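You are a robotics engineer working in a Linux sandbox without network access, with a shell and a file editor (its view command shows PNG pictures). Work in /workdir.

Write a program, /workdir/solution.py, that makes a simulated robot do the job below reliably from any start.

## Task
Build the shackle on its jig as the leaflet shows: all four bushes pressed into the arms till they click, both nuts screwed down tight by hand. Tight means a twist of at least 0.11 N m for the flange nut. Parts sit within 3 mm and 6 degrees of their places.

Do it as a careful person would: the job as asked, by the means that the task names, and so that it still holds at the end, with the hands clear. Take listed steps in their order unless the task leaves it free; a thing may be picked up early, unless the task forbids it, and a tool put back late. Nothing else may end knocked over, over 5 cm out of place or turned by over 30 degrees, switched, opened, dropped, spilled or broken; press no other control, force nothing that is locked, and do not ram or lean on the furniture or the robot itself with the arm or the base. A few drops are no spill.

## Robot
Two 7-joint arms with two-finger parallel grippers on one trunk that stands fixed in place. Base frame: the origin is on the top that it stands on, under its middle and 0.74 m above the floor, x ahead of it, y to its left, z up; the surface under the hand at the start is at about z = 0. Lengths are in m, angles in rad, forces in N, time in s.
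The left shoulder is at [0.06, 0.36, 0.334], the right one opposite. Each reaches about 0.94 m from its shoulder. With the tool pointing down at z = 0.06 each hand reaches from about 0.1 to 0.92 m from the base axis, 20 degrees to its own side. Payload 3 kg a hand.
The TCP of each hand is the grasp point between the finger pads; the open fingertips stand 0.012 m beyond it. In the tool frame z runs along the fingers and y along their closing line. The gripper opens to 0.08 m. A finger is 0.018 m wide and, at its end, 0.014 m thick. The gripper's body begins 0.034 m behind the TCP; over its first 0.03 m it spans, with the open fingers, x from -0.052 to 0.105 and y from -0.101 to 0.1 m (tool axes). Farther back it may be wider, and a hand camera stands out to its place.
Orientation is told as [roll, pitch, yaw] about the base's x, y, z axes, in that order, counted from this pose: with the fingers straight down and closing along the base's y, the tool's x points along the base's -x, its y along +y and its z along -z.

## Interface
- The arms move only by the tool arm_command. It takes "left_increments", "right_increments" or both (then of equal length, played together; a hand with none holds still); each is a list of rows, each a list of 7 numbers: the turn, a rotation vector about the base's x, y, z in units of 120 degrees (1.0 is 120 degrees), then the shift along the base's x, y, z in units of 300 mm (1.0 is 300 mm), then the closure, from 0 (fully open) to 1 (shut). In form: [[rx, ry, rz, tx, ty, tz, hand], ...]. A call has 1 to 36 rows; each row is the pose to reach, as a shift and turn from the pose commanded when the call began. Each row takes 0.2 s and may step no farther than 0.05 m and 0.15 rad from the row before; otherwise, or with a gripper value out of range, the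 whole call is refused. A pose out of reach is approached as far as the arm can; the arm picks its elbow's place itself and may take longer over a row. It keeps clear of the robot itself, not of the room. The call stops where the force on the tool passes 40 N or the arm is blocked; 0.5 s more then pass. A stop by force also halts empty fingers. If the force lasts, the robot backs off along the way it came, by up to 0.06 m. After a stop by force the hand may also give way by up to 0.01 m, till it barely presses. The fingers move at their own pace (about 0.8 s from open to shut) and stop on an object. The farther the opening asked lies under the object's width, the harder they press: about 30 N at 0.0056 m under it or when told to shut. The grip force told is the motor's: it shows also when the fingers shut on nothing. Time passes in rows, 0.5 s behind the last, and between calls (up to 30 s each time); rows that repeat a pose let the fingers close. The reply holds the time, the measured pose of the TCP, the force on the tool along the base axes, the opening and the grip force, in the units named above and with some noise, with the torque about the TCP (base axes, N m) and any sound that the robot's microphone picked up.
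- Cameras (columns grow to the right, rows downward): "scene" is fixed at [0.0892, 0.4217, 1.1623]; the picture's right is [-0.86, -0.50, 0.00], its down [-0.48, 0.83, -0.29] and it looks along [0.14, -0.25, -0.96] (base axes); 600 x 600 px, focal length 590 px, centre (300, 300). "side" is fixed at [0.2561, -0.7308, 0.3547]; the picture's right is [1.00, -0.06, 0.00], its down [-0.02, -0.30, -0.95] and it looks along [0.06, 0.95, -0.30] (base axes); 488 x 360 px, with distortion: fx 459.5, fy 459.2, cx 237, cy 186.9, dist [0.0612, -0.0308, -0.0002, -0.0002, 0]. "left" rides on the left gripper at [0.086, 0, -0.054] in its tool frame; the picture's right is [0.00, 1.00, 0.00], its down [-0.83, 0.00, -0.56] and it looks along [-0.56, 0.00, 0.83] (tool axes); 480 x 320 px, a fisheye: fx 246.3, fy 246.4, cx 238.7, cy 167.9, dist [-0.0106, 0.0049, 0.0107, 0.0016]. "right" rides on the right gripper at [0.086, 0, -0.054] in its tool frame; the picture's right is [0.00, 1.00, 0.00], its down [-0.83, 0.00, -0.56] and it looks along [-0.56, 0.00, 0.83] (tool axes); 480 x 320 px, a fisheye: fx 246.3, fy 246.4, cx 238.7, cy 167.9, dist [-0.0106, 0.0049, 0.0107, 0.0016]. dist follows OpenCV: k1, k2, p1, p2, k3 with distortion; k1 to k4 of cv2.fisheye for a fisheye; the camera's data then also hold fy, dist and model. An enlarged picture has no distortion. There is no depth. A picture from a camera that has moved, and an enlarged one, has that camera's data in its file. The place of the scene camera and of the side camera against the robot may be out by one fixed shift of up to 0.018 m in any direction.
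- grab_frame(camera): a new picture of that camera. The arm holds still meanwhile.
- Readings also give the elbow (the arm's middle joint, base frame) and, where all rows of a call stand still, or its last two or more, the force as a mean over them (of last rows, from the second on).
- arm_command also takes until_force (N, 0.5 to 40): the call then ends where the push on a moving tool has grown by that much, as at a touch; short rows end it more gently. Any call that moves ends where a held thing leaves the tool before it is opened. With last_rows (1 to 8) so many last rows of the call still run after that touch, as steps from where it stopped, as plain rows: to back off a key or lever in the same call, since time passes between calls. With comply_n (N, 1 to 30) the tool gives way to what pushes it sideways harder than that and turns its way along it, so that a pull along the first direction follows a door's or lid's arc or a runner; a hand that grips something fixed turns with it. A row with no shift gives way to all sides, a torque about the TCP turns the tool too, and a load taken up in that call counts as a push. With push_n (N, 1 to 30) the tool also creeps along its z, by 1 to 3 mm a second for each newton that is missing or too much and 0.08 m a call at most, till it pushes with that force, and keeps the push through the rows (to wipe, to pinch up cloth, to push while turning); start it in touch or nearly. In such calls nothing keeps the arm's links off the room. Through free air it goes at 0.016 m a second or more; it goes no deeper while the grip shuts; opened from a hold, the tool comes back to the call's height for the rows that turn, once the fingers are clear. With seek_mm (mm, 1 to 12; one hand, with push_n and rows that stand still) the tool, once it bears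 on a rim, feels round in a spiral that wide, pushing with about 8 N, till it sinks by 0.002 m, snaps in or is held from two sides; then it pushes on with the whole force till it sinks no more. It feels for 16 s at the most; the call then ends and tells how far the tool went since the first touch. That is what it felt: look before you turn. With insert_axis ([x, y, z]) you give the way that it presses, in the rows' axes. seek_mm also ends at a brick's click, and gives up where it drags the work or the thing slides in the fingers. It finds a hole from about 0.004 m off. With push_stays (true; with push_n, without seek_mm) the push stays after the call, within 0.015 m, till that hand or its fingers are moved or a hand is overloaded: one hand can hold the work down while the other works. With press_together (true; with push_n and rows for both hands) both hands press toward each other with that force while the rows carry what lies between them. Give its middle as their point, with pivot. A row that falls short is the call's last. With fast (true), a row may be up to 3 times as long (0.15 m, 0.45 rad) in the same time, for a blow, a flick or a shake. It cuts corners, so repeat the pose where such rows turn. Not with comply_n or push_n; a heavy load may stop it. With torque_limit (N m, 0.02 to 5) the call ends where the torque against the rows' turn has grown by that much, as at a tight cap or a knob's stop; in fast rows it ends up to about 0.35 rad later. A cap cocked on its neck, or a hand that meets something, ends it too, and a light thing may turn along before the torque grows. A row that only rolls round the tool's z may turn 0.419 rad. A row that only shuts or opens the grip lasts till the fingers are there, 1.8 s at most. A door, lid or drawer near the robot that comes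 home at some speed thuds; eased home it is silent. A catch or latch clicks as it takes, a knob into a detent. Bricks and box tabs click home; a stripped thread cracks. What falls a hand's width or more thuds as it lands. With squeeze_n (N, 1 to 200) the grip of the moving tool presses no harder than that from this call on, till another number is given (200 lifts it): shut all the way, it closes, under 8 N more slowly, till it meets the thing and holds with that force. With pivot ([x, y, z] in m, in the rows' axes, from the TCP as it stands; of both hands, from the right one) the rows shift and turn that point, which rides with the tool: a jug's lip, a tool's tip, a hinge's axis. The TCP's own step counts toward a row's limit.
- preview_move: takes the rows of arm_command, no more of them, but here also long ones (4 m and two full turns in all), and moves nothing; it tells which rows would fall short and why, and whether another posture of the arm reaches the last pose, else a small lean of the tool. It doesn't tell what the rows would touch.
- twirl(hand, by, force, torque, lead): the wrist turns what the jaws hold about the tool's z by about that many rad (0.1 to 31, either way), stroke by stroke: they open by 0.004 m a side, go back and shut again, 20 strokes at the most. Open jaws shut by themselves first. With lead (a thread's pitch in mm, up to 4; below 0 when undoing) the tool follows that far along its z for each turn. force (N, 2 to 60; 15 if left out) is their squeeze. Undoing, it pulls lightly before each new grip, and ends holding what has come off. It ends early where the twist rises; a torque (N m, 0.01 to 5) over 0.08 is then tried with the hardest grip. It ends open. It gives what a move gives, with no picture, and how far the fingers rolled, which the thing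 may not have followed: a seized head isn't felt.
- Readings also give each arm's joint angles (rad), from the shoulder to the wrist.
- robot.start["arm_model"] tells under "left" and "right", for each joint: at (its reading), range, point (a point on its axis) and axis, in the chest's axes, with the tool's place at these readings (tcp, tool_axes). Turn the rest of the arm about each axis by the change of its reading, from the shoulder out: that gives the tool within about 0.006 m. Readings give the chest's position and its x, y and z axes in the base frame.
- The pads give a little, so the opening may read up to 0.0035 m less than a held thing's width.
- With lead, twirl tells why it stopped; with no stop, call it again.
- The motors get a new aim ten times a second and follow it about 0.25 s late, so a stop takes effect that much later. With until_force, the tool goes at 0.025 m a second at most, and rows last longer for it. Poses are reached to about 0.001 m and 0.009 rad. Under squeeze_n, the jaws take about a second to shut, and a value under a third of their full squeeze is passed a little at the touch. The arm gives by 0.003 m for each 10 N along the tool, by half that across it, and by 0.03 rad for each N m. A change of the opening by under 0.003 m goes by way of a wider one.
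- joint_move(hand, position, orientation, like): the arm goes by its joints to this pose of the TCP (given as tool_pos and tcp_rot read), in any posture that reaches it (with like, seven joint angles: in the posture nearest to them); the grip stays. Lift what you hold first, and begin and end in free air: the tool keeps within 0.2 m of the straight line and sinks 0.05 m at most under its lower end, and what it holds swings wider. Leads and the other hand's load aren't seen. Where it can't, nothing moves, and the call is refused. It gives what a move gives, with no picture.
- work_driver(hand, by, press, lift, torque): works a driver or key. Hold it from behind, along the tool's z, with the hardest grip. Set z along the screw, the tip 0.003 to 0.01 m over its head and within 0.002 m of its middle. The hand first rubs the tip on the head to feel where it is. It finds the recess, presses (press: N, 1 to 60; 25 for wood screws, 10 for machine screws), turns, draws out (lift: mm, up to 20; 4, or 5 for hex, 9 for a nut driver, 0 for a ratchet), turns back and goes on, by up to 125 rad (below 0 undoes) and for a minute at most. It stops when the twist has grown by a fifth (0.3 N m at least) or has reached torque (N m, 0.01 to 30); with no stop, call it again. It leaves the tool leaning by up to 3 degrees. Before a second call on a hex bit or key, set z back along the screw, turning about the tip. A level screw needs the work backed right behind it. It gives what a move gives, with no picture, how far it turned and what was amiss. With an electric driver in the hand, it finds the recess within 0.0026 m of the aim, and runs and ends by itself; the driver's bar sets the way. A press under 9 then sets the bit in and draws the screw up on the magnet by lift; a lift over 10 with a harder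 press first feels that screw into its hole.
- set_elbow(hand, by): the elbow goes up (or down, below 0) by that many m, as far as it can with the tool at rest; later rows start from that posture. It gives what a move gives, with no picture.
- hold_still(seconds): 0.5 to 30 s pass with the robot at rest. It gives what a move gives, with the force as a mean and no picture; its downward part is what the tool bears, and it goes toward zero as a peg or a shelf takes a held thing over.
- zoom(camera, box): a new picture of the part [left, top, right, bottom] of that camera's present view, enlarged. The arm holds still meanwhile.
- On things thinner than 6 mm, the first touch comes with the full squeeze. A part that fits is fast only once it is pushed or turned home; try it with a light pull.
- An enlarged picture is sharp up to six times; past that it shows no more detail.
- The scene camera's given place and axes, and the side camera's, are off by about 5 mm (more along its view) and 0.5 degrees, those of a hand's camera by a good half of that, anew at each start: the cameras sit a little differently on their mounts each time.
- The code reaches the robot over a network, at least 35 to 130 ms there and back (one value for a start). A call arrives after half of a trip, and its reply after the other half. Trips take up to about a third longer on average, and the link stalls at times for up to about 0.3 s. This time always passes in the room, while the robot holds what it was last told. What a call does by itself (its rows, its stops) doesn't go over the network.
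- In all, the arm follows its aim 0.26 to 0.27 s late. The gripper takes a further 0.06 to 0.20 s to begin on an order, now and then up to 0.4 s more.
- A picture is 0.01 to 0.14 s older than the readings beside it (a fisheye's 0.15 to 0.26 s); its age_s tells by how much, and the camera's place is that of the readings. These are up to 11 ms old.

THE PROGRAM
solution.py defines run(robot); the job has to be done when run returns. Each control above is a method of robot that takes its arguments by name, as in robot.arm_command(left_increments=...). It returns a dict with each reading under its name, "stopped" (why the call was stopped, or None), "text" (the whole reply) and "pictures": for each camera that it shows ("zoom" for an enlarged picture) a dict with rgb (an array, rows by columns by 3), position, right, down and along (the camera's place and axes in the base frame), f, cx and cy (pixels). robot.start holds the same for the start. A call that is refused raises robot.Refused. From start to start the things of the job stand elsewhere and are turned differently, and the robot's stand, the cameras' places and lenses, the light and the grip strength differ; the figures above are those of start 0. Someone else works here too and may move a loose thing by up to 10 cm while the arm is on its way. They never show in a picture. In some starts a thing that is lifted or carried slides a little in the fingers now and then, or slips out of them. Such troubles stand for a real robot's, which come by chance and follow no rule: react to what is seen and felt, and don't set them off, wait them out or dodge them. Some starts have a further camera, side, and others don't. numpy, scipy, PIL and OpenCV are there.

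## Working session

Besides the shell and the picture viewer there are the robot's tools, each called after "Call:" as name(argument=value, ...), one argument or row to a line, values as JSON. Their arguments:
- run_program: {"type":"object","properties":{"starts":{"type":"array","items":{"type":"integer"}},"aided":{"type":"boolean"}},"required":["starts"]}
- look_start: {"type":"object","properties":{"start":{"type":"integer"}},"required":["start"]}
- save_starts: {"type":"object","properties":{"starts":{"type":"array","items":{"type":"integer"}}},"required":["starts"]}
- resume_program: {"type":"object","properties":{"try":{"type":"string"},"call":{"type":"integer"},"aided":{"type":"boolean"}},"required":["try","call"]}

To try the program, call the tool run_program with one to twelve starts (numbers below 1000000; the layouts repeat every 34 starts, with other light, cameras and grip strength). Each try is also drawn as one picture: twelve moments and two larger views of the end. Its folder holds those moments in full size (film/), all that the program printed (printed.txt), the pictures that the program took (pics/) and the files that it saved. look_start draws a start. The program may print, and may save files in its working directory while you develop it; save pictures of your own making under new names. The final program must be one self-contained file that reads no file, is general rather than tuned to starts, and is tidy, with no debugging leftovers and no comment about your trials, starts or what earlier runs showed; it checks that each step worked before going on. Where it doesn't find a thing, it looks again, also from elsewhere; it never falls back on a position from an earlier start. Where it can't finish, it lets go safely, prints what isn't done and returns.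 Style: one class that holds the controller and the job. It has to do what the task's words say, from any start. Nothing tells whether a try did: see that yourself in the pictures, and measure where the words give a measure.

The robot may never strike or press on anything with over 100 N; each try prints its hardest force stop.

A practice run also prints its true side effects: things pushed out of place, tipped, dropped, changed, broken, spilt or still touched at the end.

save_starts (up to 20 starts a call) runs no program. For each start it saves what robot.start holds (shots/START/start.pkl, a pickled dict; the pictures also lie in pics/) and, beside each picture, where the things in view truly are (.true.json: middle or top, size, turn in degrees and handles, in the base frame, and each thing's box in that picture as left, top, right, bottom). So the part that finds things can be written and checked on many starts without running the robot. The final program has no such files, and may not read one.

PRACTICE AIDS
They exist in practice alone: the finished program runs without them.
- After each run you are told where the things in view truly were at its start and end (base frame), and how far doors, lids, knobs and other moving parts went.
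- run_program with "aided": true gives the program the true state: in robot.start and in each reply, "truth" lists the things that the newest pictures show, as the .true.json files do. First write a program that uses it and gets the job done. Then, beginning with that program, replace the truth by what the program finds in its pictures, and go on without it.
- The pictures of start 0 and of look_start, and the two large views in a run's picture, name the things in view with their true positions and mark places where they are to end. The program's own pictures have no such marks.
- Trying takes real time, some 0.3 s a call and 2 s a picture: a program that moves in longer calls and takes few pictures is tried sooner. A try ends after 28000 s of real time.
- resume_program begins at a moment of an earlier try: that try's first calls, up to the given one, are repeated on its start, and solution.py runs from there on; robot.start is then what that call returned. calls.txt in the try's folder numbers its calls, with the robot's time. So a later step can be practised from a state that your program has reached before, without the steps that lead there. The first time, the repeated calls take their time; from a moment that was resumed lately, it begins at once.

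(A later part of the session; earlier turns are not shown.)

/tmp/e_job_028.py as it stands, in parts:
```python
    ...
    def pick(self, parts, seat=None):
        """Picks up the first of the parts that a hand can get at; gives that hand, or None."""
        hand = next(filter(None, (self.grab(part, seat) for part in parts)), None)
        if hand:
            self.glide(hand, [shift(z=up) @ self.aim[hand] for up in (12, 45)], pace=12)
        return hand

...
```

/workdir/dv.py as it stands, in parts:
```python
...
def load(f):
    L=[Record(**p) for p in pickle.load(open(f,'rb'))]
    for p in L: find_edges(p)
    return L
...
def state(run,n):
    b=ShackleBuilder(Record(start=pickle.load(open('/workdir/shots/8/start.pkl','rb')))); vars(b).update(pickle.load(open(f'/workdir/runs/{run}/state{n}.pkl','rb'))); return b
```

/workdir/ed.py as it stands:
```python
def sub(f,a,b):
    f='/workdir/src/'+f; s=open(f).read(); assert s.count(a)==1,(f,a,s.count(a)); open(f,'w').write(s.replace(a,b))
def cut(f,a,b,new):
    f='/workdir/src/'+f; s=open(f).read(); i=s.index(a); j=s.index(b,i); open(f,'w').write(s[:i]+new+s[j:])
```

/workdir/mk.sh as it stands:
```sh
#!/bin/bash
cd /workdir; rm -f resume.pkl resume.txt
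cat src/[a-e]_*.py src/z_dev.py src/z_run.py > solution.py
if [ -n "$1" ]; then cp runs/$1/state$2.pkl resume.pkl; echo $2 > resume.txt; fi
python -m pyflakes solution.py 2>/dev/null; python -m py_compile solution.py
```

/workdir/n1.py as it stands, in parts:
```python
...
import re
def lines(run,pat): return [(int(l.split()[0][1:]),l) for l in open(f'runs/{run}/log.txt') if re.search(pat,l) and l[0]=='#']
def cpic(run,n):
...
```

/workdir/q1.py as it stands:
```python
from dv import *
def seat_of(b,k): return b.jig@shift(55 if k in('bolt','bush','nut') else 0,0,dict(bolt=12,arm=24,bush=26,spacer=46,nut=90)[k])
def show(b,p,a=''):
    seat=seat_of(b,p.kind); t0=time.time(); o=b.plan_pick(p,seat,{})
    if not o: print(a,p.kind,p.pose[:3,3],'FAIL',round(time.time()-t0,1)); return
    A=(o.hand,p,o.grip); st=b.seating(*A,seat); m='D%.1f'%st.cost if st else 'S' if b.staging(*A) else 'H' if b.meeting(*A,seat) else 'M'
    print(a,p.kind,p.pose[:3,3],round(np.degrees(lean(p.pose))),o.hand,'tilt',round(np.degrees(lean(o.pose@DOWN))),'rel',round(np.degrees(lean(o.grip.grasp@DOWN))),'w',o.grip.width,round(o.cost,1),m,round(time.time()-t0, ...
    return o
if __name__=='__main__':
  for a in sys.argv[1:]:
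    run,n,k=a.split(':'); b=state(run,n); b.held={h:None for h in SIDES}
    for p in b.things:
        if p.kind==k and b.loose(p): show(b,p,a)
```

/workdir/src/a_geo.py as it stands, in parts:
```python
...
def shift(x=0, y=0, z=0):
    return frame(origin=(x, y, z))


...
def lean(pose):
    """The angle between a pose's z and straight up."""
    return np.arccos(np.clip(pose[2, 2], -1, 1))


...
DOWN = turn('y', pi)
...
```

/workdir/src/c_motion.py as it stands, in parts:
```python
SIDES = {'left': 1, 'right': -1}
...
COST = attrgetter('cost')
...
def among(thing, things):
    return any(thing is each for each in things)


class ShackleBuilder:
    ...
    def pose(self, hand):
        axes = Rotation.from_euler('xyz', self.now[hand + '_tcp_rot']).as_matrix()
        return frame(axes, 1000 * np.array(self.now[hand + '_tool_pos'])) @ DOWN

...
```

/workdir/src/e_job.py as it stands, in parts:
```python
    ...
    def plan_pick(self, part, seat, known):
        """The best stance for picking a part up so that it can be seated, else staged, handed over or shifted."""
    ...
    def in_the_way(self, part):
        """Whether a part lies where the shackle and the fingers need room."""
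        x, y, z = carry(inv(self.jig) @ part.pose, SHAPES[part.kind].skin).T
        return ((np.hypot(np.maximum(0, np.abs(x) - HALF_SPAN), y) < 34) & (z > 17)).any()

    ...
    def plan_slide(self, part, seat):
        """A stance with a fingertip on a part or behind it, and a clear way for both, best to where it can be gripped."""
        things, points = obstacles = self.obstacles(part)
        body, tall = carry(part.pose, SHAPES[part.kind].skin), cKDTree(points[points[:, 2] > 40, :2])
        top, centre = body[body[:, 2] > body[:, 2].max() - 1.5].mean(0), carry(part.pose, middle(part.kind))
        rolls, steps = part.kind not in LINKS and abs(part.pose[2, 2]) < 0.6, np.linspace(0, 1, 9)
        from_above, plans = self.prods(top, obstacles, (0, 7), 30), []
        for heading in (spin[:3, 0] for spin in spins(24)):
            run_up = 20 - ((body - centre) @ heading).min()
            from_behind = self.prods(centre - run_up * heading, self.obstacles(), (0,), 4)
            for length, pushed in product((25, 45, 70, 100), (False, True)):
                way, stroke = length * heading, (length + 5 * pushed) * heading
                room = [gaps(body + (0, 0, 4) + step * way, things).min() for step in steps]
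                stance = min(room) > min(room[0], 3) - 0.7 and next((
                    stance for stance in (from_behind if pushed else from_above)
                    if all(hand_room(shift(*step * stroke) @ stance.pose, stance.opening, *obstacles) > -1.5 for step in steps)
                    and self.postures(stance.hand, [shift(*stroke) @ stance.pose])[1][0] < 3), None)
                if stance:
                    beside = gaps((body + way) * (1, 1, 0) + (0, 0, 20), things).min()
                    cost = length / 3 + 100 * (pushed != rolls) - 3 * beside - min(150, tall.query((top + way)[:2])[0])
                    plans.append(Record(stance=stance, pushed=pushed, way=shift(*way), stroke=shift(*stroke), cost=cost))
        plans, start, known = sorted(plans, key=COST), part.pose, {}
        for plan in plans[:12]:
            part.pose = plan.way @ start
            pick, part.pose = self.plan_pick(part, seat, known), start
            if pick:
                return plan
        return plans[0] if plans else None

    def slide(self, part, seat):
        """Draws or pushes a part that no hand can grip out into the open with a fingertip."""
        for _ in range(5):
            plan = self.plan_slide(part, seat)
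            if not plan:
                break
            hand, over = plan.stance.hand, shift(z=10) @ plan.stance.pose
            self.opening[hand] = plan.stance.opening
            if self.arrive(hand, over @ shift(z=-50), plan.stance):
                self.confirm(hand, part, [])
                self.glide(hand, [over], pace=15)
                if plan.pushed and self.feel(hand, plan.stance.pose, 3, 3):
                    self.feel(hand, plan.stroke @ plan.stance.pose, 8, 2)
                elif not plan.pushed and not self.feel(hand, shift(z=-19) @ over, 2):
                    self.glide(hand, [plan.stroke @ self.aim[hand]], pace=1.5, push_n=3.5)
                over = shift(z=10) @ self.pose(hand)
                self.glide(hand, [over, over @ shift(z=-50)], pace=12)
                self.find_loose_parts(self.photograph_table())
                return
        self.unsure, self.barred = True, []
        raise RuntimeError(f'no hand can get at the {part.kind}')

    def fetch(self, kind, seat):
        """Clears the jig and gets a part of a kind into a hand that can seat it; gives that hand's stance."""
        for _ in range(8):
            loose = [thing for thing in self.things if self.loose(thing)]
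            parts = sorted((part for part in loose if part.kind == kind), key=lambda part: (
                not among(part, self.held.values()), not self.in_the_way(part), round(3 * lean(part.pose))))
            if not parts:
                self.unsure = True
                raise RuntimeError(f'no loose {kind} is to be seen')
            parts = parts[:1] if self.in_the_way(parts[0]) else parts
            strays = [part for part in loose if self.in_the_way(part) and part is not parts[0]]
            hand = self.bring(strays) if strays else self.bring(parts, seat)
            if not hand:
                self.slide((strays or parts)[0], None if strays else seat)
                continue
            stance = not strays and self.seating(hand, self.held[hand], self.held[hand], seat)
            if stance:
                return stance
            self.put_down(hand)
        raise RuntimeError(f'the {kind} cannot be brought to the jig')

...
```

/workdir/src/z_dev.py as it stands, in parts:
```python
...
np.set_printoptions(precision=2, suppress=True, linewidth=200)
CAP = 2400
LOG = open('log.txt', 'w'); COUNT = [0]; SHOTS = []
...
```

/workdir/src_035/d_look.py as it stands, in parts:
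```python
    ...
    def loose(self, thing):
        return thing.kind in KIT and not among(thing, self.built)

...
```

```bash
cd /workdir && python - <<'E'
from ed import *
cut('e_job.py','''        plans, start, known = sorted(plans, key=COST), part.pose, {}''','    def slide(','''        plans, start, known = sorted(plans, key=COST)[:10], part.pose, {}
        for plan in plans:
            part.pose = plan.way @ start
            pick, part.pose = self.plan_pick(part, seat, known), start
            plan.cost += 30 * (pick.cost if pick else 20)
        return min(plans, key=COST, default=None)

''')
E
cat > s16.py <<'E'
from q1 import *
def chain(run,n,k,x,pose=None):
    b=state(run,n); b.held={h:None for h in SIDES}; b.barred=[]
    p=min((t for t in b.things if t.kind==k and b.loose(t)),key=lambda t:abs(t.pose[0,3]-x))
    if pose is not None: p.pose=pose
    for i in range(4):
        if show(b,p,run): return
        t0=time.time(); o=b.plan_slide(p,seat_of(b,k))
        if not o: print('  no slide',round(time.time()-t0)); return
        st,way=o.stance,o.way; print('  slide',st.hand,'pushed',o.pushed,'open',st.opening,round(np.degrees(lean(st.pose@DOWN))),st.pose[:3,2],round(st.cost,1),way[:2,3],round(time.time()-t0))
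        p.pose=way@p.pose
chain('035_start49',558,'nut',160,shift(160,334,0)); chain('030_start7',307,'spacer',461)
E
python s16.py
```

```text
035_start49 nut [160. 334.   0.] FAIL 3.3
  slide left pushed False open 80 59 [-0.86 -0.   -0.52] 5.1 [22.5  38.97] 32
035_start49 nut [182.5  372.97   0.  ] FAIL 2.0
  slide left pushed False open 80 56 [-0.8  -0.2  -0.56] 2.5 [  0. 100.] 58
035_start49 nut [182.5  472.97   0.  ] 0 left tilt 40 rel 40 w 19 3.5 S 4.6 s
030_start7 spacer [461.36 -73.9   -0.81] FAIL 1.0
  slide right pushed False open 0 0 [-0.  0. -1.] 0.0 [ 0. 45.] 48
030_start7 spacer [461.36 -28.9   -0.81] 1 right tilt 1 rel 0 w 8.1 2.2 D1.1 1.1 s
```

```bash
cd /workdir && grep -H TROUBLE runs/0{28,29,30,35}_*/log.txt | sed -e 's/runs\///' -e 's/\/log.txt//' | awk '{k=$1; sub(/:#.*/,"",k); $1="";$2=""; c[k" "$0]++} END{for(x in c) print x, c[x]}' | sort | grep -v "no hand can"
```

```text
028_start1   the arm has slipped out of the fingers 2
028_start1   the bush has slipped out of the fingers 1
028_start2   the bolt has slipped out of the fingers 1
028_start2   the left hand finds no way 5
028_start20   the bolt does not go on 1
028_start20   the fingers did not get the bush 1
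028_start20   the right hand finds no way 5
028_start28   the arm does not go on 3
028_start28   the arm has slipped out of the fingers 1
028_start33   the left hand finds no way 7
028_start8   the bush has slipped out of the fingers 1
028_start8   the bush is not where it was seen 1
028_start8   the nut has slipped out of the fingers 1
029_start1   the fingers did not get the bush 1
029_start1   the fingers did not get the nut 2
029_start1   the hands cannot meet with the nut 1
029_start1   the nut cannot be brought to the jig 1
029_start1   the nut does not go on 5
029_start1   the nut has slipped out of the fingers 2
029_start1   the spacer has slipped out of the fingers 1
029_start2   the bush has slipped out of the fingers 2
029_start2   the fingers did not get the bush 1
029_start2   the nut cannot be brought to the jig 1
029_start2   the nut does not go on 6
029_start20   the bolt has shifted in the fingers 1
029_start20   the fingers did not get the arm 1
029_start20   the hands cannot meet with the arm 1
029_start20   the left hand does not get to its place 1
029_start20   the nut cannot be brought to the jig 1
029_start20   the nut does not go on 6
029_start25   the nut cannot be brought to the jig 1
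029_start25   the nut does not go on 6
029_start28   the nut does not go on 6
029_start28   the right hand finds no way 1
029_start28   the spacer has slipped out of the fingers 1
029_start3   the nut does not go on 6
029_start3   the nut has slipped out of the fingers 1
029_start33   the nut cannot be brought to the jig 1
029_start33   the nut does not go on 6
029_start8   the bolt has slipped out of the fingers 2
030_start19   the bush is not where it was 2
030_start22   the nut has not come tight 1
030_start22   the nut is not where it was 1
030_start6   the spacer is not where it was 1
030_start7   the nut has slipped out of the fingers 1
030_start7   the nut is not where it was 1
030_start7   the spacer cannot be brought to the jig 4
035_start43   the spacer is not where it was 1
035_start44   the nut is not where it was 1
035_start47   the bush is not where it was 1
035_start48   the nut has slipped out of the fingers 1
035_start48   the spacer is not where it was 1
035_start49   the nut is not where it was 1
035_start53   the bush is not where it was 4
035_start61   the bush is not where it was 1
035_start61   the nut has slipped out of the fingers 2
035_start61   the spacer has slipped out of the fingers 1
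035_start64   the bolt is not where it was 1
035_start68   the left hand finds no way 1
035_start68   the nut is not where it was 1
```

```bash
cd /workdir && python - <<'E'
from ed import *
sub('e_job.py','''                not among(part, self.held.values()), not self.in_the_way(part), round(3 * lean(part.pose))))''','''                not among(part, self.held.values()), part.clear < 0.22, not self.in_the_way(part),
                round(3 * lean(part.pose))))''')
E
sed -i 's/^CAP = 2400/CAP = 2600/' src/z_dev.py; ./mk.sh
```

```text
(no output)
```

Call:
run_program(
  starts=[49,53,69,70,71,84,85,86,88,89],
)

```text
start 49: the program ran to its end; ended at 1307 s after 606 calls; force stops 0; side effects: none; picture: runs/037_start49/film.png
truly, at the start (base frame, m): shackle arm middle [0.397, 0.46, 0.027], turned -90.0 degrees; shackle arm middle [0.329, -0.066, 0.027], turned -84.0 degrees; shackle bolt middle [0.277, 0.243, 0.058], turned 90.0 degrees; shackle bolt middle [0.469, 0.432, 0.046], turned 34.0 degrees; twin spacer middle [0.245, -0.234, 0.018], turned -116.0 degrees; flanged bush middle [0.259, 0.574, 0.022], turned -26.0 degrees; flanged bush middle [0.343, 0.435, 0.022], turned 102.0 degrees; flanged bush middle [0.206, -0.04, 0.022], turned 21.0 degrees; flanged bush middle [0.094, -0.173, 0.01], turned -2.0 degrees; flange nut middle [0.168, 0.243, 0.007], turned -39.0 degrees; flange nut middle [0.175, 0.136, 0.007], turned 132.0 degrees; leaflet middle [0.582, 0.126, 0.133], turned -91.0 degrees; bolt kit board middle [0.325, 0.46, 0.01], turned -90.0 degrees
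truly, at the end (base frame, m): shackle arm middle [0.3, 0.2, 0.075], turned -90.0 degrees; shackle arm middle [0.301, 0.2, 0.031], turned -90.0 degrees; shackle bolt middle [0.3, 0.145, 0.058], turned 144.0 degrees; shackle bolt middle [0.3, 0.255, 0.058], turned 24.0 degrees; twin spacer middle [0.3, 0.2, 0.057], turned 90.0 degrees; flanged bush middle [0.3, 0.145, 0.08], turned -128.0 degrees; flanged bush middle [0.301, 0.255, 0.036], turned 50.0 degrees; flanged bush middle [0.301, 0.145, 0.036], turned 167.0 degrees; flanged bush middle [0.301, 0.255, 0.08], turned -122.0 degrees; flange nut middle [0.3, 0.145, 0.097], turned -34.0 degrees; flange nut middle [0.3, 0.255, 0.097], turned -95.0 degrees
Trying again: the arm has slipped out of the fingers.
The shackle is built.
1307.3 208 313 MB

start 53: the program ran to its end; ended at 1522 s after 706 calls; force stops 0; side effects: none; picture: runs/037_start53/film.png
truly, at the start (base frame, m): shackle arm middle [0.391, 0.347, 0.027], turned -79.0 degrees; shackle arm middle [0.409, -0.169, 0.027], turned -76.0 degrees; shackle bolt middle [0.319, 0.497, 0.046], turned 55.0 degrees; shackle bolt middle [0.31, 0.098, 0.058], turned 55.0 degrees; twin spacer middle [0.429, 0.089, 0.011], turned 16.0 degrees; flanged bush middle [0.189, 0.339, 0.014], turned -66.0 degrees; flanged bush middle [0.246, 0.297, 0.022], turned 158.0 degrees; flanged bush middle [0.268, -0.187, 0.022], turned -70.0 degrees; flanged bush middle [0.189, -0.285, 0.01], turned 18.0 degrees; flange nut middle [0.194, 0.166, 0.007], turned 65.0 degrees; flange nut middle [0.191, 0.11, 0.007], turned 164.0 degrees; bolt kit board middle [0.321, 0.333, 0.01], turned -79.0 degrees; leaflet middle [0.633, 0.134, 0.133], turned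 -95.0 degrees; spacer kit board middle [0.339, -0.187, 0.01], turned -76.0 degrees
truly, at the end (base frame, m): shackle arm middle [0.3, 0.1, 0.031], turned -90.0 degrees; shackle arm middle [0.3, 0.1, 0.075], turned -90.0 degrees; shackle bolt middle [0.3, 0.155, 0.058], turned -36.0 degrees; shackle bolt middle [0.3, 0.045, 0.058], turned -95.0 degrees; twin spacer middle [0.3, 0.1, 0.057], turned 90.0 degrees; flanged bush middle [0.3, 0.155, 0.08], turned 135.0 degrees; flanged bush middle [0.3, 0.045, 0.036], turned -88.0 degrees; flanged bush middle [0.3, 0.155, 0.036], turned 143.0 degrees; flanged bush middle [0.3, 0.045, 0.08], turned 134.0 degrees; flange nut middle [0.3, 0.155, 0.097], turned -97.0 degrees; flange nut middle [0.3, 0.045, 0.097], turned -96.0 degrees
Trying again: the bush is not where it was.
The shackle is built.
1521.6 429 314 MB

start 69: the program ran to its end; ended at 1248 s after 558 calls; force stops 0; side effects: none; picture: runs/037_start69/film.png
truly, at the start (base frame, m): shackle arm middle [0.359, 0.311, 0.027], turned -87.0 degrees; shackle arm middle [0.361, -0.224, 0.027], turned -69.0 degrees; shackle bolt middle [0.372, 0.15, 0.046], turned -71.0 degrees; shackle bolt middle [0.381, 0.026, 0.046], turned 106.0 degrees; twin spacer middle [0.225, -0.013, 0.022], turned 135.0 degrees; flanged bush middle [0.138, 0.452, 0.01], turned 97.0 degrees; flanged bush middle [0.264, 0.319, 0.022], turned -128.0 degrees; flanged bush middle [0.252, -0.208, 0.022], turned -153.0 degrees; flanged bush middle [0.263, -0.366, 0.022], turned 67.0 degrees; flange nut middle [0.156, 0.254, 0.007], turned 125.0 degrees; flange nut middle [0.355, -0.072, 0.007], turned -178.0 degrees; leaflet middle [0.553, 0.148, 0.133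], turned -93.0 degrees; bolt kit board middle [0.287, 0.306, 0.01], turned -87.0 degrees; spacer kit board middle [0.294, -0.25, 0.01], turned -69.0 degrees
truly, at the end (base frame, m): shackle arm middle [0.25, 0.05, 0.075], turned -90.0 degrees; shackle arm middle [0.25, 0.05, 0.031], turned -90.0 degrees; shackle bolt middle [0.25, -0.005, 0.058], turned 24.0 degrees; shackle bolt middle [0.25, 0.105, 0.058], turned -96.0 degrees; twin spacer middle [0.25, 0.05, 0.057], turned 90.0 degrees; flanged bush middle [0.25, -0.005, 0.08], turned -25.0 degrees; flanged bush middle [0.25, 0.105, 0.036], turned 93.0 degrees; flanged bush middle [0.25, -0.005, 0.036], turned -156.0 degrees; flanged bush middle [0.25, 0.105, 0.08], turned 158.0 degrees; flange nut middle [0.25, 0.105, 0.097], turned -94.0 degrees; flange nut middle [0.25, -0.005, 0.097], turned -96.0 degrees
Trying again: the spacer is not where it was.
The shackle is built.
1248.0 168 313 MB

start 70: the program ran to its end; ended at 1342 s after 651 calls; force stops 0; side effects: none; picture: runs/037_start70/film.png
truly, at the start (base frame, m): shackle arm middle [0.426, 0.085, 0.027], turned -88.0 degrees; shackle arm middle [0.394, -0.477, 0.027], turned -87.0 degrees; shackle bolt middle [0.294, -0.055, 0.046], turned -87.0 degrees; shackle bolt middle [0.441, -0.105, 0.046], turned -162.0 degrees; twin spacer middle [0.183, -0.231, 0.011], turned 56.0 degrees; flanged bush middle [0.356, 0.243, 0.01], turned 3.0 degrees; flanged bush middle [0.169, 0.114, 0.01], turned -140.0 degrees; flanged bush middle [0.328, -0.45, 0.022], turned -113.0 degrees; flanged bush middle [0.25, -0.526, 0.022], turned -110.0 degrees; flange nut middle [0.132, -0.023, 0.007], turned 137.0 degrees; flange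 nut middle [0.307, -0.375, 0.019], turned 98.0 degrees; spacer kit board middle [0.322, -0.481, 0.01], turned -87.0 degrees; leaflet middle [0.596, -0.276, 0.133], turned -89.0 degrees; bolt kit board middle [0.354, 0.083, 0.01], turned -88.0 degrees
truly, at the end (base frame, m): shackle arm middle [0.3, -0.2, 0.031], turned -90.0 degrees; shackle arm middle [0.3, -0.2, 0.075], turned 90.0 degrees; shackle bolt middle [0.3, -0.255, 0.058], turned 24.0 degrees; shackle bolt middle [0.3, -0.145, 0.058], turned 84.0 degrees; twin spacer middle [0.3, -0.2, 0.057], turned -90.0 degrees; flanged bush middle [0.3, -0.145, 0.08], turned -25.0 degrees; flanged bush middle [0.3, -0.255, 0.08], turned -136.0 degrees; flanged bush middle [0.3, -0.255, 0.036], turned -88.0 degrees; flanged bush middle [0.3, -0.145, 0.036], turned -49.0 degrees; flange nut middle [0.3, -0.255, 0.097], turned -156.0 degrees; flange nut middle [0.3, -0.145, 0.097], turned 84.0 degrees
Trying again: the left hand finds no way.
Trying again: the arm has shifted in the fingers.
Trying again: the arm has shifted in the fingers.
Trying again: the nut has slipped out of the fingers.
The shackle is built.
1341.9 196 313 MB

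start 71: the program ran to its end; ended at 1062 s after 463 calls; force stops 0; side effects: none; picture: runs/037_start71/film.png
truly, at the start (base frame, m): shackle arm middle [0.407, 0.2, 0.027], turned -94.0 degrees; shackle arm middle [0.428, -0.404, 0.027], turned -100.0 degrees; shackle bolt middle [0.359, 0.088, 0.058], turned 62.0 degrees; shackle bolt middle [0.206, -0.077, 0.046], turned 179.0 degrees; twin spacer middle [0.234, -0.221, 0.011], turned -24.0 degrees; flanged bush middle [0.296, 0.343, 0.012], turned -128.0 degrees; flanged bush middle [0.212, 0.272, 0.01], turned -17.0 degrees; flanged bush middle [0.345, -0.423, 0.022], turned 173.0 degrees; flanged bush middle [0.341, -0.477, 0.022], turned -2.0 degrees; flange nut middle [0.144, 0.141, 0.007], turned 55.0 degrees; flange nut middle [0.396, -0.319, 0.019], turned -106.0 degrees; leaflet middle [0.602, 0.001, 0.133], turned -82.0 degrees; spacer kit board middle [0.357, -0.391, 0.01], turned -100.0 degrees; bolt kit board middle [0.335, 0.204, 0.01], turned -94.0 degrees
truly, at the end (base frame, m): shackle arm middle [0.3, -0.1, 0.075], turned -90.0 degrees; shackle arm middle [0.3, -0.1, 0.031], turned -90.0 degrees; shackle bolt middle [0.3, -0.045, 0.058], turned 24.0 degrees; shackle bolt middle [0.3, -0.155, 0.058], turned 84.0 degrees; twin spacer middle [0.3, -0.1, 0.057], turned -90.0 degrees; flanged bush middle [0.3, -0.045, 0.08], turned -80.0 degrees; flanged bush middle [0.3, -0.155, 0.08], turned 41.0 degrees; flanged bush middle [0.3, -0.155, 0.036], turned 166.0 degrees; flanged bush middle [0.3, -0.045, 0.036], turned 90.0 degrees; flange nut middle [0.3, -0.045, 0.097], turned 24.0 degrees; flange nut middle [0.3, -0.155, 0.097], turned -156.0 degrees
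The shackle is built.
1062.3 116 317 MB

start 84: the program ran to its end; ended at 1646 s after 847 calls; force stops 0; side effects: none; picture: runs/037_start84/film.png
truly, at the start (base frame, m): shackle arm middle [0.441, 0.062, 0.027], turned -84.0 degrees; shackle arm middle [0.429, -0.488, 0.027], turned -82.0 degrees; shackle bolt middle [0.309, 0.094, 0.058], turned -178.0 degrees; shackle bolt middle [0.165, 0.175, 0.046], turned -35.0 degrees; twin spacer middle [0.306, -0.504, 0.023], turned 159.0 degrees; flanged bush middle [0.316, 0.179, 0.01], turned -25.0 degrees; flanged bush middle [0.156, 0.07, 0.01], turned 43.0 degrees; flanged bush middle [0.169, -0.43, 0.01], turned -84.0 degrees; flanged bush middle [0.269, -0.605, 0.022], turned 12.0 degrees; flange nut middle [0.342, 0.02, 0.019], turned -72.0 degrees; flange nut middle [0.256, -0.388, 0.014], turned 65.0 degrees; leaflet middle [0.65, -0.168, 0.133], turned -91.0 degrees; spacer kit board middle [0.358, -0.498, 0.01], turned -82.0 degrees; bolt kit board middle [0.37, 0.055, 0.01], turned -84.0 degrees
truly, at the end (base frame, m): shackle arm middle [0.3, -0.2, 0.031], turned -90.0 degrees; shackle arm middle [0.3, -0.2, 0.075], turned -90.0 degrees; shackle bolt middle [0.3, -0.255, 0.058], turned 85.0 degrees; shackle bolt middle [0.3, -0.145, 0.058], turned -96.0 degrees; twin spacer middle [0.3, -0.2, 0.057], turned -90.0 degrees; flanged bush middle [0.3, -0.255, 0.036], turned -114.0 degrees; flanged bush middle [0.3, -0.255, 0.08], turned 53.0 degrees; flanged bush middle [0.299, -0.145, 0.036], turned 7.0 degrees; flanged bush middle [0.3, -0.145, 0.08], turned 138.0 degrees; flange nut middle [0.3, -0.255, 0.097], turned 144.0 degrees; flange nut middle [0.3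, -0.145, 0.097], turned 22.0 degrees
Trying again: the bolt has slipped out of the fingers.
Trying again: the fingers did not get the bush.
Trying again: the nut is not where it was.
The shackle is built.
1646.4 274 314 MB

start 85: the program ran to its end; ended at 1139 s after 484 calls; force stops 0; side effects: none; picture: runs/037_start85/film.png
truly, at the start (base frame, m): shackle arm middle [0.423, 0.434, 0.027], turned -96.0 degrees; shackle arm middle [0.411, -0.042, 0.027], turned -96.0 degrees; shackle bolt middle [0.344, 0.344, 0.058], turned 162.0 degrees; shackle bolt middle [0.177, 0.434, 0.046], turned 151.0 degrees; twin spacer middle [0.179, -0.081, 0.011], turned 59.0 degrees; flanged bush middle [0.265, 0.611, 0.01], turned -20.0 degrees; flanged bush middle [0.297, 0.423, 0.022], turned -155.0 degrees; flanged bush middle [0.301, -0.023, 0.022], turned 113.0 degrees; flanged bush middle [0.246, -0.207, 0.01], turned 175.0 degrees; flange nut middle [0.248, 0.373, 0.019], turned 7.0 degrees; flange nut middle [0.159, 0.021, 0.007], turned 163.0 degrees; bolt kit board middle [0.352, 0.441, 0.01], turned -96.0 degrees; spacer kit board middle [0.34, -0.034, 0.01], turned -96.0 degrees; leaflet middle [0.616, 0.332, 0.133], turned -93.0 degrees
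truly, at the end (base frame, m): shackle arm middle [0.3, 0.2, 0.031], turned 90.0 degrees; shackle arm middle [0.3, 0.2, 0.075], turned -90.0 degrees; shackle bolt middle [0.3, 0.255, 0.058], turned 84.0 degrees; shackle bolt middle [0.3, 0.145, 0.058], turned 84.0 degrees; twin spacer middle [0.3, 0.2, 0.057], turned -90.0 degrees; flanged bush middle [0.3, 0.255, 0.08], turned -112.0 degrees; flanged bush middle [0.3, 0.255, 0.036], turned -155.0 degrees; flanged bush middle [0.3, 0.145, 0.036], turned -160.0 degrees; flanged bush middle [0.3, 0.145, 0.08], turned 24.0 degrees; flange nut middle [0.3, 0.255, 0.097], turned -34.0 degrees; flange nut middle [0.3, 0.145, 0.097], turned 85.0 degrees
The shackle is built.
1138.8 141 312 MB

start 86: the program ran to its end; ended at 1336 s after 661 calls; force stops 0; side effects: none; picture: runs/037_start86/film.png
truly, at the start (base frame, m): shackle arm middle [0.415, 0.079, 0.027], turned -90.0 degrees; shackle arm middle [0.414, -0.437, 0.027], turned -92.0 degrees; shackle bolt middle [0.307, 0.045, 0.058], turned -39.0 degrees; shackle bolt middle [0.161, 0.161, 0.046], turned -73.0 degrees; twin spacer middle [0.401, -0.165, 0.018], turned -30.0 degrees; flanged bush middle [0.249, 0.14, 0.022], turned 127.0 degrees; flanged bush middle [0.171, 0.071, 0.01], turned -128.0 degrees; flanged bush middle [0.163, -0.479, 0.01], turned -90.0 degrees; flanged bush middle [0.318, -0.559, 0.01], turned 13.0 degrees; flange nut middle [0.245, 0.044, 0.019], turned 148.0 degrees; flange nut middle [0.354, -0.418, 0.019], turned -74.0 degrees; leaflet middle [0.614, -0.118, 0.133], turned -88.0 degrees; spacer kit board middle [0.342, -0.434, 0.01], turned -92.0 degrees; bolt kit board middle [0.343, 0.079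, 0.01], turned -90.0 degrees
truly, at the end (base frame, m): shackle arm middle [0.3, -0.199, 0.031], turned -90.0 degrees; shackle arm middle [0.3, -0.2, 0.075], turned 90.0 degrees; shackle bolt middle [0.3, -0.255, 0.058], turned 84.0 degrees; shackle bolt middle [0.3, -0.145, 0.058], turned -96.0 degrees; twin spacer middle [0.3, -0.2, 0.057], turned -90.0 degrees; flanged bush middle [0.3, -0.255, 0.08], turned 63.0 degrees; flanged bush middle [0.3, -0.254, 0.036], turned 165.0 degrees; flanged bush middle [0.3, -0.145, 0.08], turned 42.0 degrees; flanged bush middle [0.3, -0.144, 0.036], turned 136.0 degrees; flange nut middle [0.3, -0.255, 0.097], turned 24.0 degrees; flange nut middle [0.3, -0.145, 0.097], turned -41.0 degrees
Trying again: the arm has slipped out of the fingers.
Trying again: the nut has slipped out of the fingers.
The shackle is built.
1336.2 167 314 MB

start 88: the program ran to its end; ended at 1369 s after 675 calls; force stops 0; side effects: none; picture: runs/037_start88/film.png
truly, at the start (base frame, m): shackle arm middle [0.417, 0.185, 0.027], turned -92.0 degrees; shackle arm middle [0.403, -0.357, 0.027], turned -91.0 degrees; shackle bolt middle [0.393, 0.357, 0.01], turned -10.0 degrees; shackle bolt middle [0.167, 0.107, 0.046], turned 164.0 degrees; twin spacer middle [0.344, -0.068, 0.021], turned -138.0 degrees; flanged bush middle [0.237, 0.237, 0.022], turned 49.0 degrees; flanged bush middle [0.252, 0.169, 0.022], turned 98.0 degrees; flanged bush middle [0.186, -0.39, 0.01], turned 165.0 degrees; flanged bush middle [0.273, -0.461, 0.022], turned -41.0 degrees; flange nut middle [0.151, 0.044, 0.007], turned -116.0 degrees; flange nut middle [0.051, -0.217, 0.007], turned 55.0 degrees; leaflet middle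 [0.595, -0.056, 0.133], turned -95.0 degrees; bolt kit board middle [0.345, 0.188, 0.01], turned -92.0 degrees; spacer kit board middle [0.331, -0.356, 0.01], turned -91.0 degrees
truly, at the end (base frame, m): shackle arm middle [0.3, -0.1, 0.075], turned -90.0 degrees; shackle arm middle [0.3, -0.099, 0.031], turned 90.0 degrees; shackle bolt middle [0.3, -0.045, 0.058], turned -156.0 degrees; shackle bolt middle [0.3, -0.155, 0.058], turned 85.0 degrees; twin spacer middle [0.3, -0.1, 0.057], turned 90.0 degrees; flanged bush middle [0.3, -0.155, 0.08], turned 167.0 degrees; flanged bush middle [0.3, -0.045, 0.08], turned 99.0 degrees; flanged bush middle [0.3, -0.154, 0.036], turned 135.0 degrees; flanged bush middle [0.3, -0.044, 0.036], turned 50.0 degrees; flange nut middle [0.3, -0.155, 0.097], turned 146.0 degrees; flange nut middle [0.3, -0.045, 0.097], turned 20.0 degrees
Trying again: the arm is not where it was.
The shackle is built.
1368.7 259 312 MB

start 89: the program ran to its end; ended at 30 s after 22 calls; force stops 0; side effects: none; picture: runs/037_start89/film.png
truly, at the start (base frame, m): shackle arm middle [0.438, 0.308, 0.027], turned -97.0 degrees; shackle arm middle [0.413, -0.112, 0.027], turned -84.0 degrees; shackle bolt middle [0.372, 0.122, 0.046], turned -108.0 degrees; shackle bolt middle [0.316, 0.34, 0.058], turned 95.0 degrees; twin spacer middle [0.349, -0.202, 0.022], turned 109.0 degrees; flanged bush middle [0.387, 0.408, 0.022], turned -149.0 degrees; flanged bush middle [0.26, 0.28, 0.022], turned -131.0 degrees; flanged bush middle [0.287, -0.028, 0.022], turned 44.0 degrees; flanged bush middle [0.25, -0.206, 0.022], turned 115.0 degrees; flange nut middle [0.159, 0.119, 0.007], turned -2.0 degrees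; flange nut middle [0.105, 0.102, 0.007], turned -8.0 degrees; leaflet middle [0.655, 0.078, 0.133], turned -91.0 degrees; bolt kit board middle [0.366, 0.317, 0.01], turned -97.0 degrees; spacer kit board middle [0.342, -0.119, 0.01], turned -84.0 degrees
truly, at the end (base frame, m): shackle arm middle [0.438, 0.308, 0.027], turned -97.0 degrees; shackle arm middle [0.413, -0.112, 0.027], turned -84.0 degrees; shackle bolt middle [0.372, 0.122, 0.046], turned -108.0 degrees; shackle bolt middle [0.316, 0.34, 0.058], turned 95.0 degrees; twin spacer middle [0.349, -0.202, 0.022], turned 109.0 degrees; flanged bush middle [0.387, 0.408, 0.022], turned -149.0 degrees; flanged bush middle [0.26, 0.28, 0.022], turned -131.0 degrees; flanged bush middle [0.287, -0.028, 0.022], turned 44.0 degrees; flanged bush middle [0.25, -0.206, 0.022], turned 115.0 degrees; flange nut middle [0.159, 0.119, 0.007], turned -2.0 degrees; flange nut middle [0.105, 0.102, 0.007], turned -8.0 degrees; leaflet middle [0.655, 0.078, 0.133], turned -91.0 degrees
Trying again: the right hand cannot get out of the way.
Trying again: the right hand cannot get out of the way.
Trying again: the right hand cannot get out of the way.
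Trying again: the right hand cannot get out of the way.
Trying again: the right hand cannot get out of the way.
Trying again: the right hand cannot get out of the way.
Trying again: the right hand cannot get out of the way.
Trying again: the right hand cannot get out of the way.
Trying again: the right hand cannot get out of the way.
Given up, as the right hand cannot get out of the way. Not built in: bolt, bolt, arm, bush, bush, spacer, arm, bush, bush, nut, nut
While withdrawing: the right hand cannot get out of the way.
30.5 11 100 MB
```

```bash
cd /workdir
cut -c1-260 runs/037_start89/texts.txt | head; python - <<'E'
import pickle,glob
for s in (21,8):
    d=pickle.load(open(f'/workdir/shots/{s}/start.pkl','rb')); print({k:d[k] for k in d if 'pos' in k or 'rot' in k or 'joint' in k})
import numpy as np
for s in range(40):
    d=pickle.load(open(f'/workdir/shots/{s}/start.pkl','rb')); print(s,d['left_tool_pos'],d['right_tool_pos'],d['left_tcp_rot'],d['right_tcp_rot'])
E
grep -E 'slide|TROUBLE' runs/037_start{53,84,88,70}/log.txt | cut -c1-220
```

```text
1 arm_command {'left_increments': 2} 1.0 left [576.4 364.1 379.3] [-0.6, -0.6, -0.1] 0.08 
2 arm_command {'right_increments': 2} 2.2 right [ 671.1 -129.3  380.1] [0.1, -0.4, -0.6] 0.0803 
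3 arm_command {'left_increments': 1} 3.8 left [576.6 364.  380. ] [0.3, -0.6, 0.0] 0.08 
4 arm_command {'right_increments': 1} 4.6 right [ 671.3 -129.1  380.2] [0.1, 0.1, 0.2] 0.0803 
5 arm_command {'left_increments': 1} 6.2 left [576.2 364.9 379.7] [0.4, -0.5, -0.9] 0.08 
6 arm_command {'right_increments': 1} 7.0 right [ 671.3 -129.1  380.2] [0.2, -0.5, -0.1] 0.0803 
7 arm_command {'left_increments': 1} 8.8 left [576.3 366.3 379.9] [-0.2, -0.2, -0.1] 0.08 
8 arm_command {'right_increments': 1} 9.6 right [ 671.3 -129.1  380.2] [0.6, 0.5, 1.3] 0.0803 
9 arm_command {'left_increments': 1} 11.2 left [576.3 367.5 379.9] [0.4, -0.9, 0.5] 0.08 
10 arm_command {'right_increments': 1} 12.0 right [ 671.3 -129.1  380.2] [0.8, -0.6, 0.2] 0.0803 
{'left_tool_pos': [0.4781, 0.2911, 0.2796], 'left_tcp_rot': [0.0, 0.0, -0.002], 'left_joint angles': [0.105, -0.307, 0.058, 2.546, 0.023, 0.902, 0.145], 'right_tool_pos': [0.5413, -0.1414, 0.344], 'right_tcp_rot': [0.0, 0.0, 0.0], 'right_joint angles': [0.325, -0.065, 0.099, 2.114, 0.007, 1.093, 0.422], 'chest position': [-0.0, -0.0, 0.334]}
{'left_tool_pos': [0.4649, 0.4848, 0.3016], 'left_tcp_rot': [0.0, 0.0, 0.0], 'left_joint angles': [-0.302, -0.339, 0.003, 2.515, 0.002, 0.965, -0.302], 'right_tool_pos': [0.6248, 0.0752, 0.2493], 'right_tcp_rot': [0.0, 0.0, 0.0], 'right_joint angles': [0.63, 0.588, 0.035, 1.438, -0.021, 1.115, 0.668], 'chest position': [-0.0003, 0.0001, 0.334]}
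0 [0.0687, 0.7798, 0.3421] [0.5396, 0.0414, 0.2561] [0.0, 0.0, 0.0] [0.0, 0.0, 0.0]
1 [0.4562, 0.2599, 0.3263] [0.465, -0.1382, 0.3403] [0.0, 0.0, 0.0] [0.0, 0.0, -0.002]
2 [0.5535, -0.005, 0.2982] [0.42, -0.4786, 0.3499] [0.0, 0.0, 0.0] [0.0, 0.0, 0.0]
3 [0.5505, 0.1022, 0.247] [0.551, -0.3844, 0.3021] [0.0, 0.0, 0.0] [0.0, 0.0, 0.0]
4 [0.476, 0.2603, 0.3491] [0.5006, -0.1282, 0.3424] [0.0, 0.0, 0.0] [0.0, 0.0, 0.0]
5 [0.6133, 0.1093, 0.293] [0.5307, -0.2582, 0.3326] [0.0, 0.0, -0.002] [0.0, 0.0, 0.0]
6 [0.5452, -0.0013, 0.3257] [0.4184, -0.3937, 0.3498] [0.0, 0.0, -0.002] [0.0, 0.0, 0.0]
7 [0.439, 0.3474, 0.3398] [0.6628, -0.0752, 0.2744] [0.0, 0.0, -0.002] [0.0, 0.0, 0.0]
8 [0.4649, 0.4848, 0.3016] [0.6248, 0.0752, 0.2493] [0.0, 0.0, 0.0] [0.0, 0.0, 0.0]
9 [0.3647, 0.3734, 0.2708] [0.647, 0.0026, 0.2877] [0.0, 0.0, -0.002] [0.0, 0.0, 0.0]
10 [0.5899, 0.1914, 0.3061] [0.5625, -0.2891, 0.2474] [0.0, 0.0, 0.0] [0.0, 0.0, 0.0]
11 [0.4156, 0.5235, 0.35] [0.5823, 0.0696, 0.2607] [0.0, 0.0, 0.0] [0.0, 0.0, 0.0]
12 [0.6076, -0.0756, 0.2416] [0.4715, -0.4783, 0.2864] [0.0, 0.0, 0.0] [0.0, 0.0, 0.0]
13 [0.4007, 0.539, 0.2539] [0.5553, 0.072, 0.3172] [0.0, 0.0, 0.0] [0.0, 0.0, -0.001]
14 [0.5507, -0.1009, 0.2956] [0.4706, -0.4794, 0.3008] [0.0, 0.0, 0.0] [0.0, 0.0, 0.0]
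15 [0.3758, 0.5597, 0.2924] [0.5515, 0.0983, 0.3093] [0.0, 0.0, 0.0] [0.0, 0.0, 0.0]
16 [0.5857, -0.038, 0.3219] [0.3849, -0.4983, 0.3384] [0.001, 0.0, 0.0] [0.0, 0.0, 0.0]
17 [0.3201, 0.4358, 0.3168] [0.485, 0.0017, 0.2642] [0.0, 0.0, 0.0] [0.0, 0.0, 0.0]
18 [0.5608, -0.0664, 0.2698] [0.3897, -0.547, 0.2424] [0.0, 0.0, 0.0] [0.0, 0.0, 0.0]
19 [0.416, 0.4418, 0.35] [0.485, 0.0113, 0.2483] [0.0, 0.0, 0.0] [0.0, 0.0, 0.0]
20 [0.6004, 0.2372, 0.2512] [0.509, -0.2873, 0.252] [0.0, 0.0, 0.0] [0.0, 0.0, 0.0]
21 [0.4781, 0.2911, 0.2796] [0.5413, -0.1414, 0.344] [0.0, 0.0, -0.002] [0.0, 0.0, 0.0]
22 [0.4838, -0.0351, 0.3114] [0.3793, -0.4599, 0.3302] [0.0, 0.0, 0.0] [0.0, 0.0, 0.0]
23 [0.5802, 0.0579, 0.3028] [0.3683, -0.3712, 0.3219] [0.0, 0.0, 0.0] [-0.002, 0.002, 0.0]
24 [0.5239, 0.4443, 0.2628] [0.5819, -0.0833, 0.2825] [0.0, 0.0, 0.0] [0.0, 0.0, 0.0]
25 [0.62, 0.0351, 0.2951] [0.4535, -0.4957, 0.3112] [0.0, 0.0, 0.0] [0.0, 0.0, 0.0]
26 [0.6224, 0.306, 0.3005] [0.662, -0.1736, 0.289] [0.0, 0.0, 0.0] [0.0, 0.0, 0.0]
27 [0.5966, -0.1042, 0.3057] [0.3821, -0.5511, 0.3083] [0.002, -0.002, -0.002] [0.0, 0.0, 0.0]
28 [0.5405, 0.4083, 0.2946] [0.5433, -0.1354, 0.2689] [0.0, 0.0, -0.002] [0.0, 0.0, 0.0]
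29 [0.4748, 0.511, 0.2962] [0.5653, 0.02, 0.2556] [0.0, 0.0, -0.002] [0.0, 0.0, 0.0]
30 [0.5598, 0.3551, 0.3123] [0.6638, -0.2153, 0.3083] [0.0, 0.0, 0.0] [0.0, 0.0, 0.0]
31 [0.5508, -0.0997, 0.3313] [0.384, -0.5193, 0.3486] [0.0, 0.0, 0.0] [0.0, 0.0, 0.0]
32 [0.5902, 0.0365, 0.2547] [0.5506, -0.387, 0.2635] [0.0, 0.0, 0.0] [0.0, 0.0, 0.0]
33 [0.556, 0.0678, 0.3139] [0.4651, -0.4213, 0.3037] [0.0, 0.0, 0.0] [0.0, 0.0, 0.0]
34 [0.3626, 0.4596, 0.2499] [0.5399, 0.056, 0.2489] [0.0, 0.0, 0.0] [0.0, 0.0, 0.0]
35 [0.5433, 0.3961, 0.3036] [0.6133, -0.1378, 0.3294] [0.0, 0.0, 0.0] [0.0, 0.0, 0.0]
36 [0.6333, -0.0345, 0.2796] [0.41, -0.4641, 0.2764] [0.0, 0.0, 0.0] [0.0, 0.0, 0.0]
37 [0.5538, 0.0825, 0.2704] [0.4855, -0.3085, 0.3427] [0.0, 0.0, 0.0] [0.0, 0.0, 0.0]
38 [0.4763, 0.2035, 0.3349] [0.5453, -0.1723, 0.2685] [0.0, 0.0, 0.0] [0.0, 0.0, 0.0]
39 [0.5524, 0.0855, 0.2968] [0.5426, -0.3942, 0.3352] [0.0, 0.0, 0.0] [0.0, 0.0, 0.0]
runs/037_start53/log.txt:#324 TROUBLE the bush is not where it was
runs/037_start53/log.txt:#427 t738 c58.0 plan_slide left [193.85 372.38  30.35] lean48.0 yaw0.0 open0 pushedTrue way [ -0. -70.]
runs/037_start53/log.txt:#482 t816 c70.3 slide 
runs/037_start53/log.txt:#482 t816 c91.5 plan_slide left [192.89 409.9   39.73] lean55.9 yaw16.6 open80 pushedTrue way [  -0. -100.]
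runs/037_start53/log.txt:#541 t904 c101.8 slide 
runs/037_start84/log.txt:#159 TROUBLE the bolt has slipped out of the fingers
runs/037_start84/log.txt:#381 TROUBLE the fingers did not get the bush
runs/037_start84/log.txt:#751 TROUBLE the nut is not where it was
runs/037_start88/log.txt:#363 TROUBLE the arm is not where it was
runs/037_start88/log.txt:#561 t1024 c107.6 plan_slide right [  55.07 -211.94   28.4 ] lean55.0 yaw45.0 open0 pushedFalse way [70.71 70.71]
runs/037_start88/log.txt:#628 t1145 c115.6 slide 
runs/037_start70/log.txt:#308 TROUBLE the left hand finds no way
runs/037_start70/log.txt:#350 TROUBLE the arm has shifted in the fingers
runs/037_start70/log.txt:#378 TROUBLE the arm has shifted in the fingers
runs/037_start70/log.txt:#523 TROUBLE the nut has slipped out of the fingers
```

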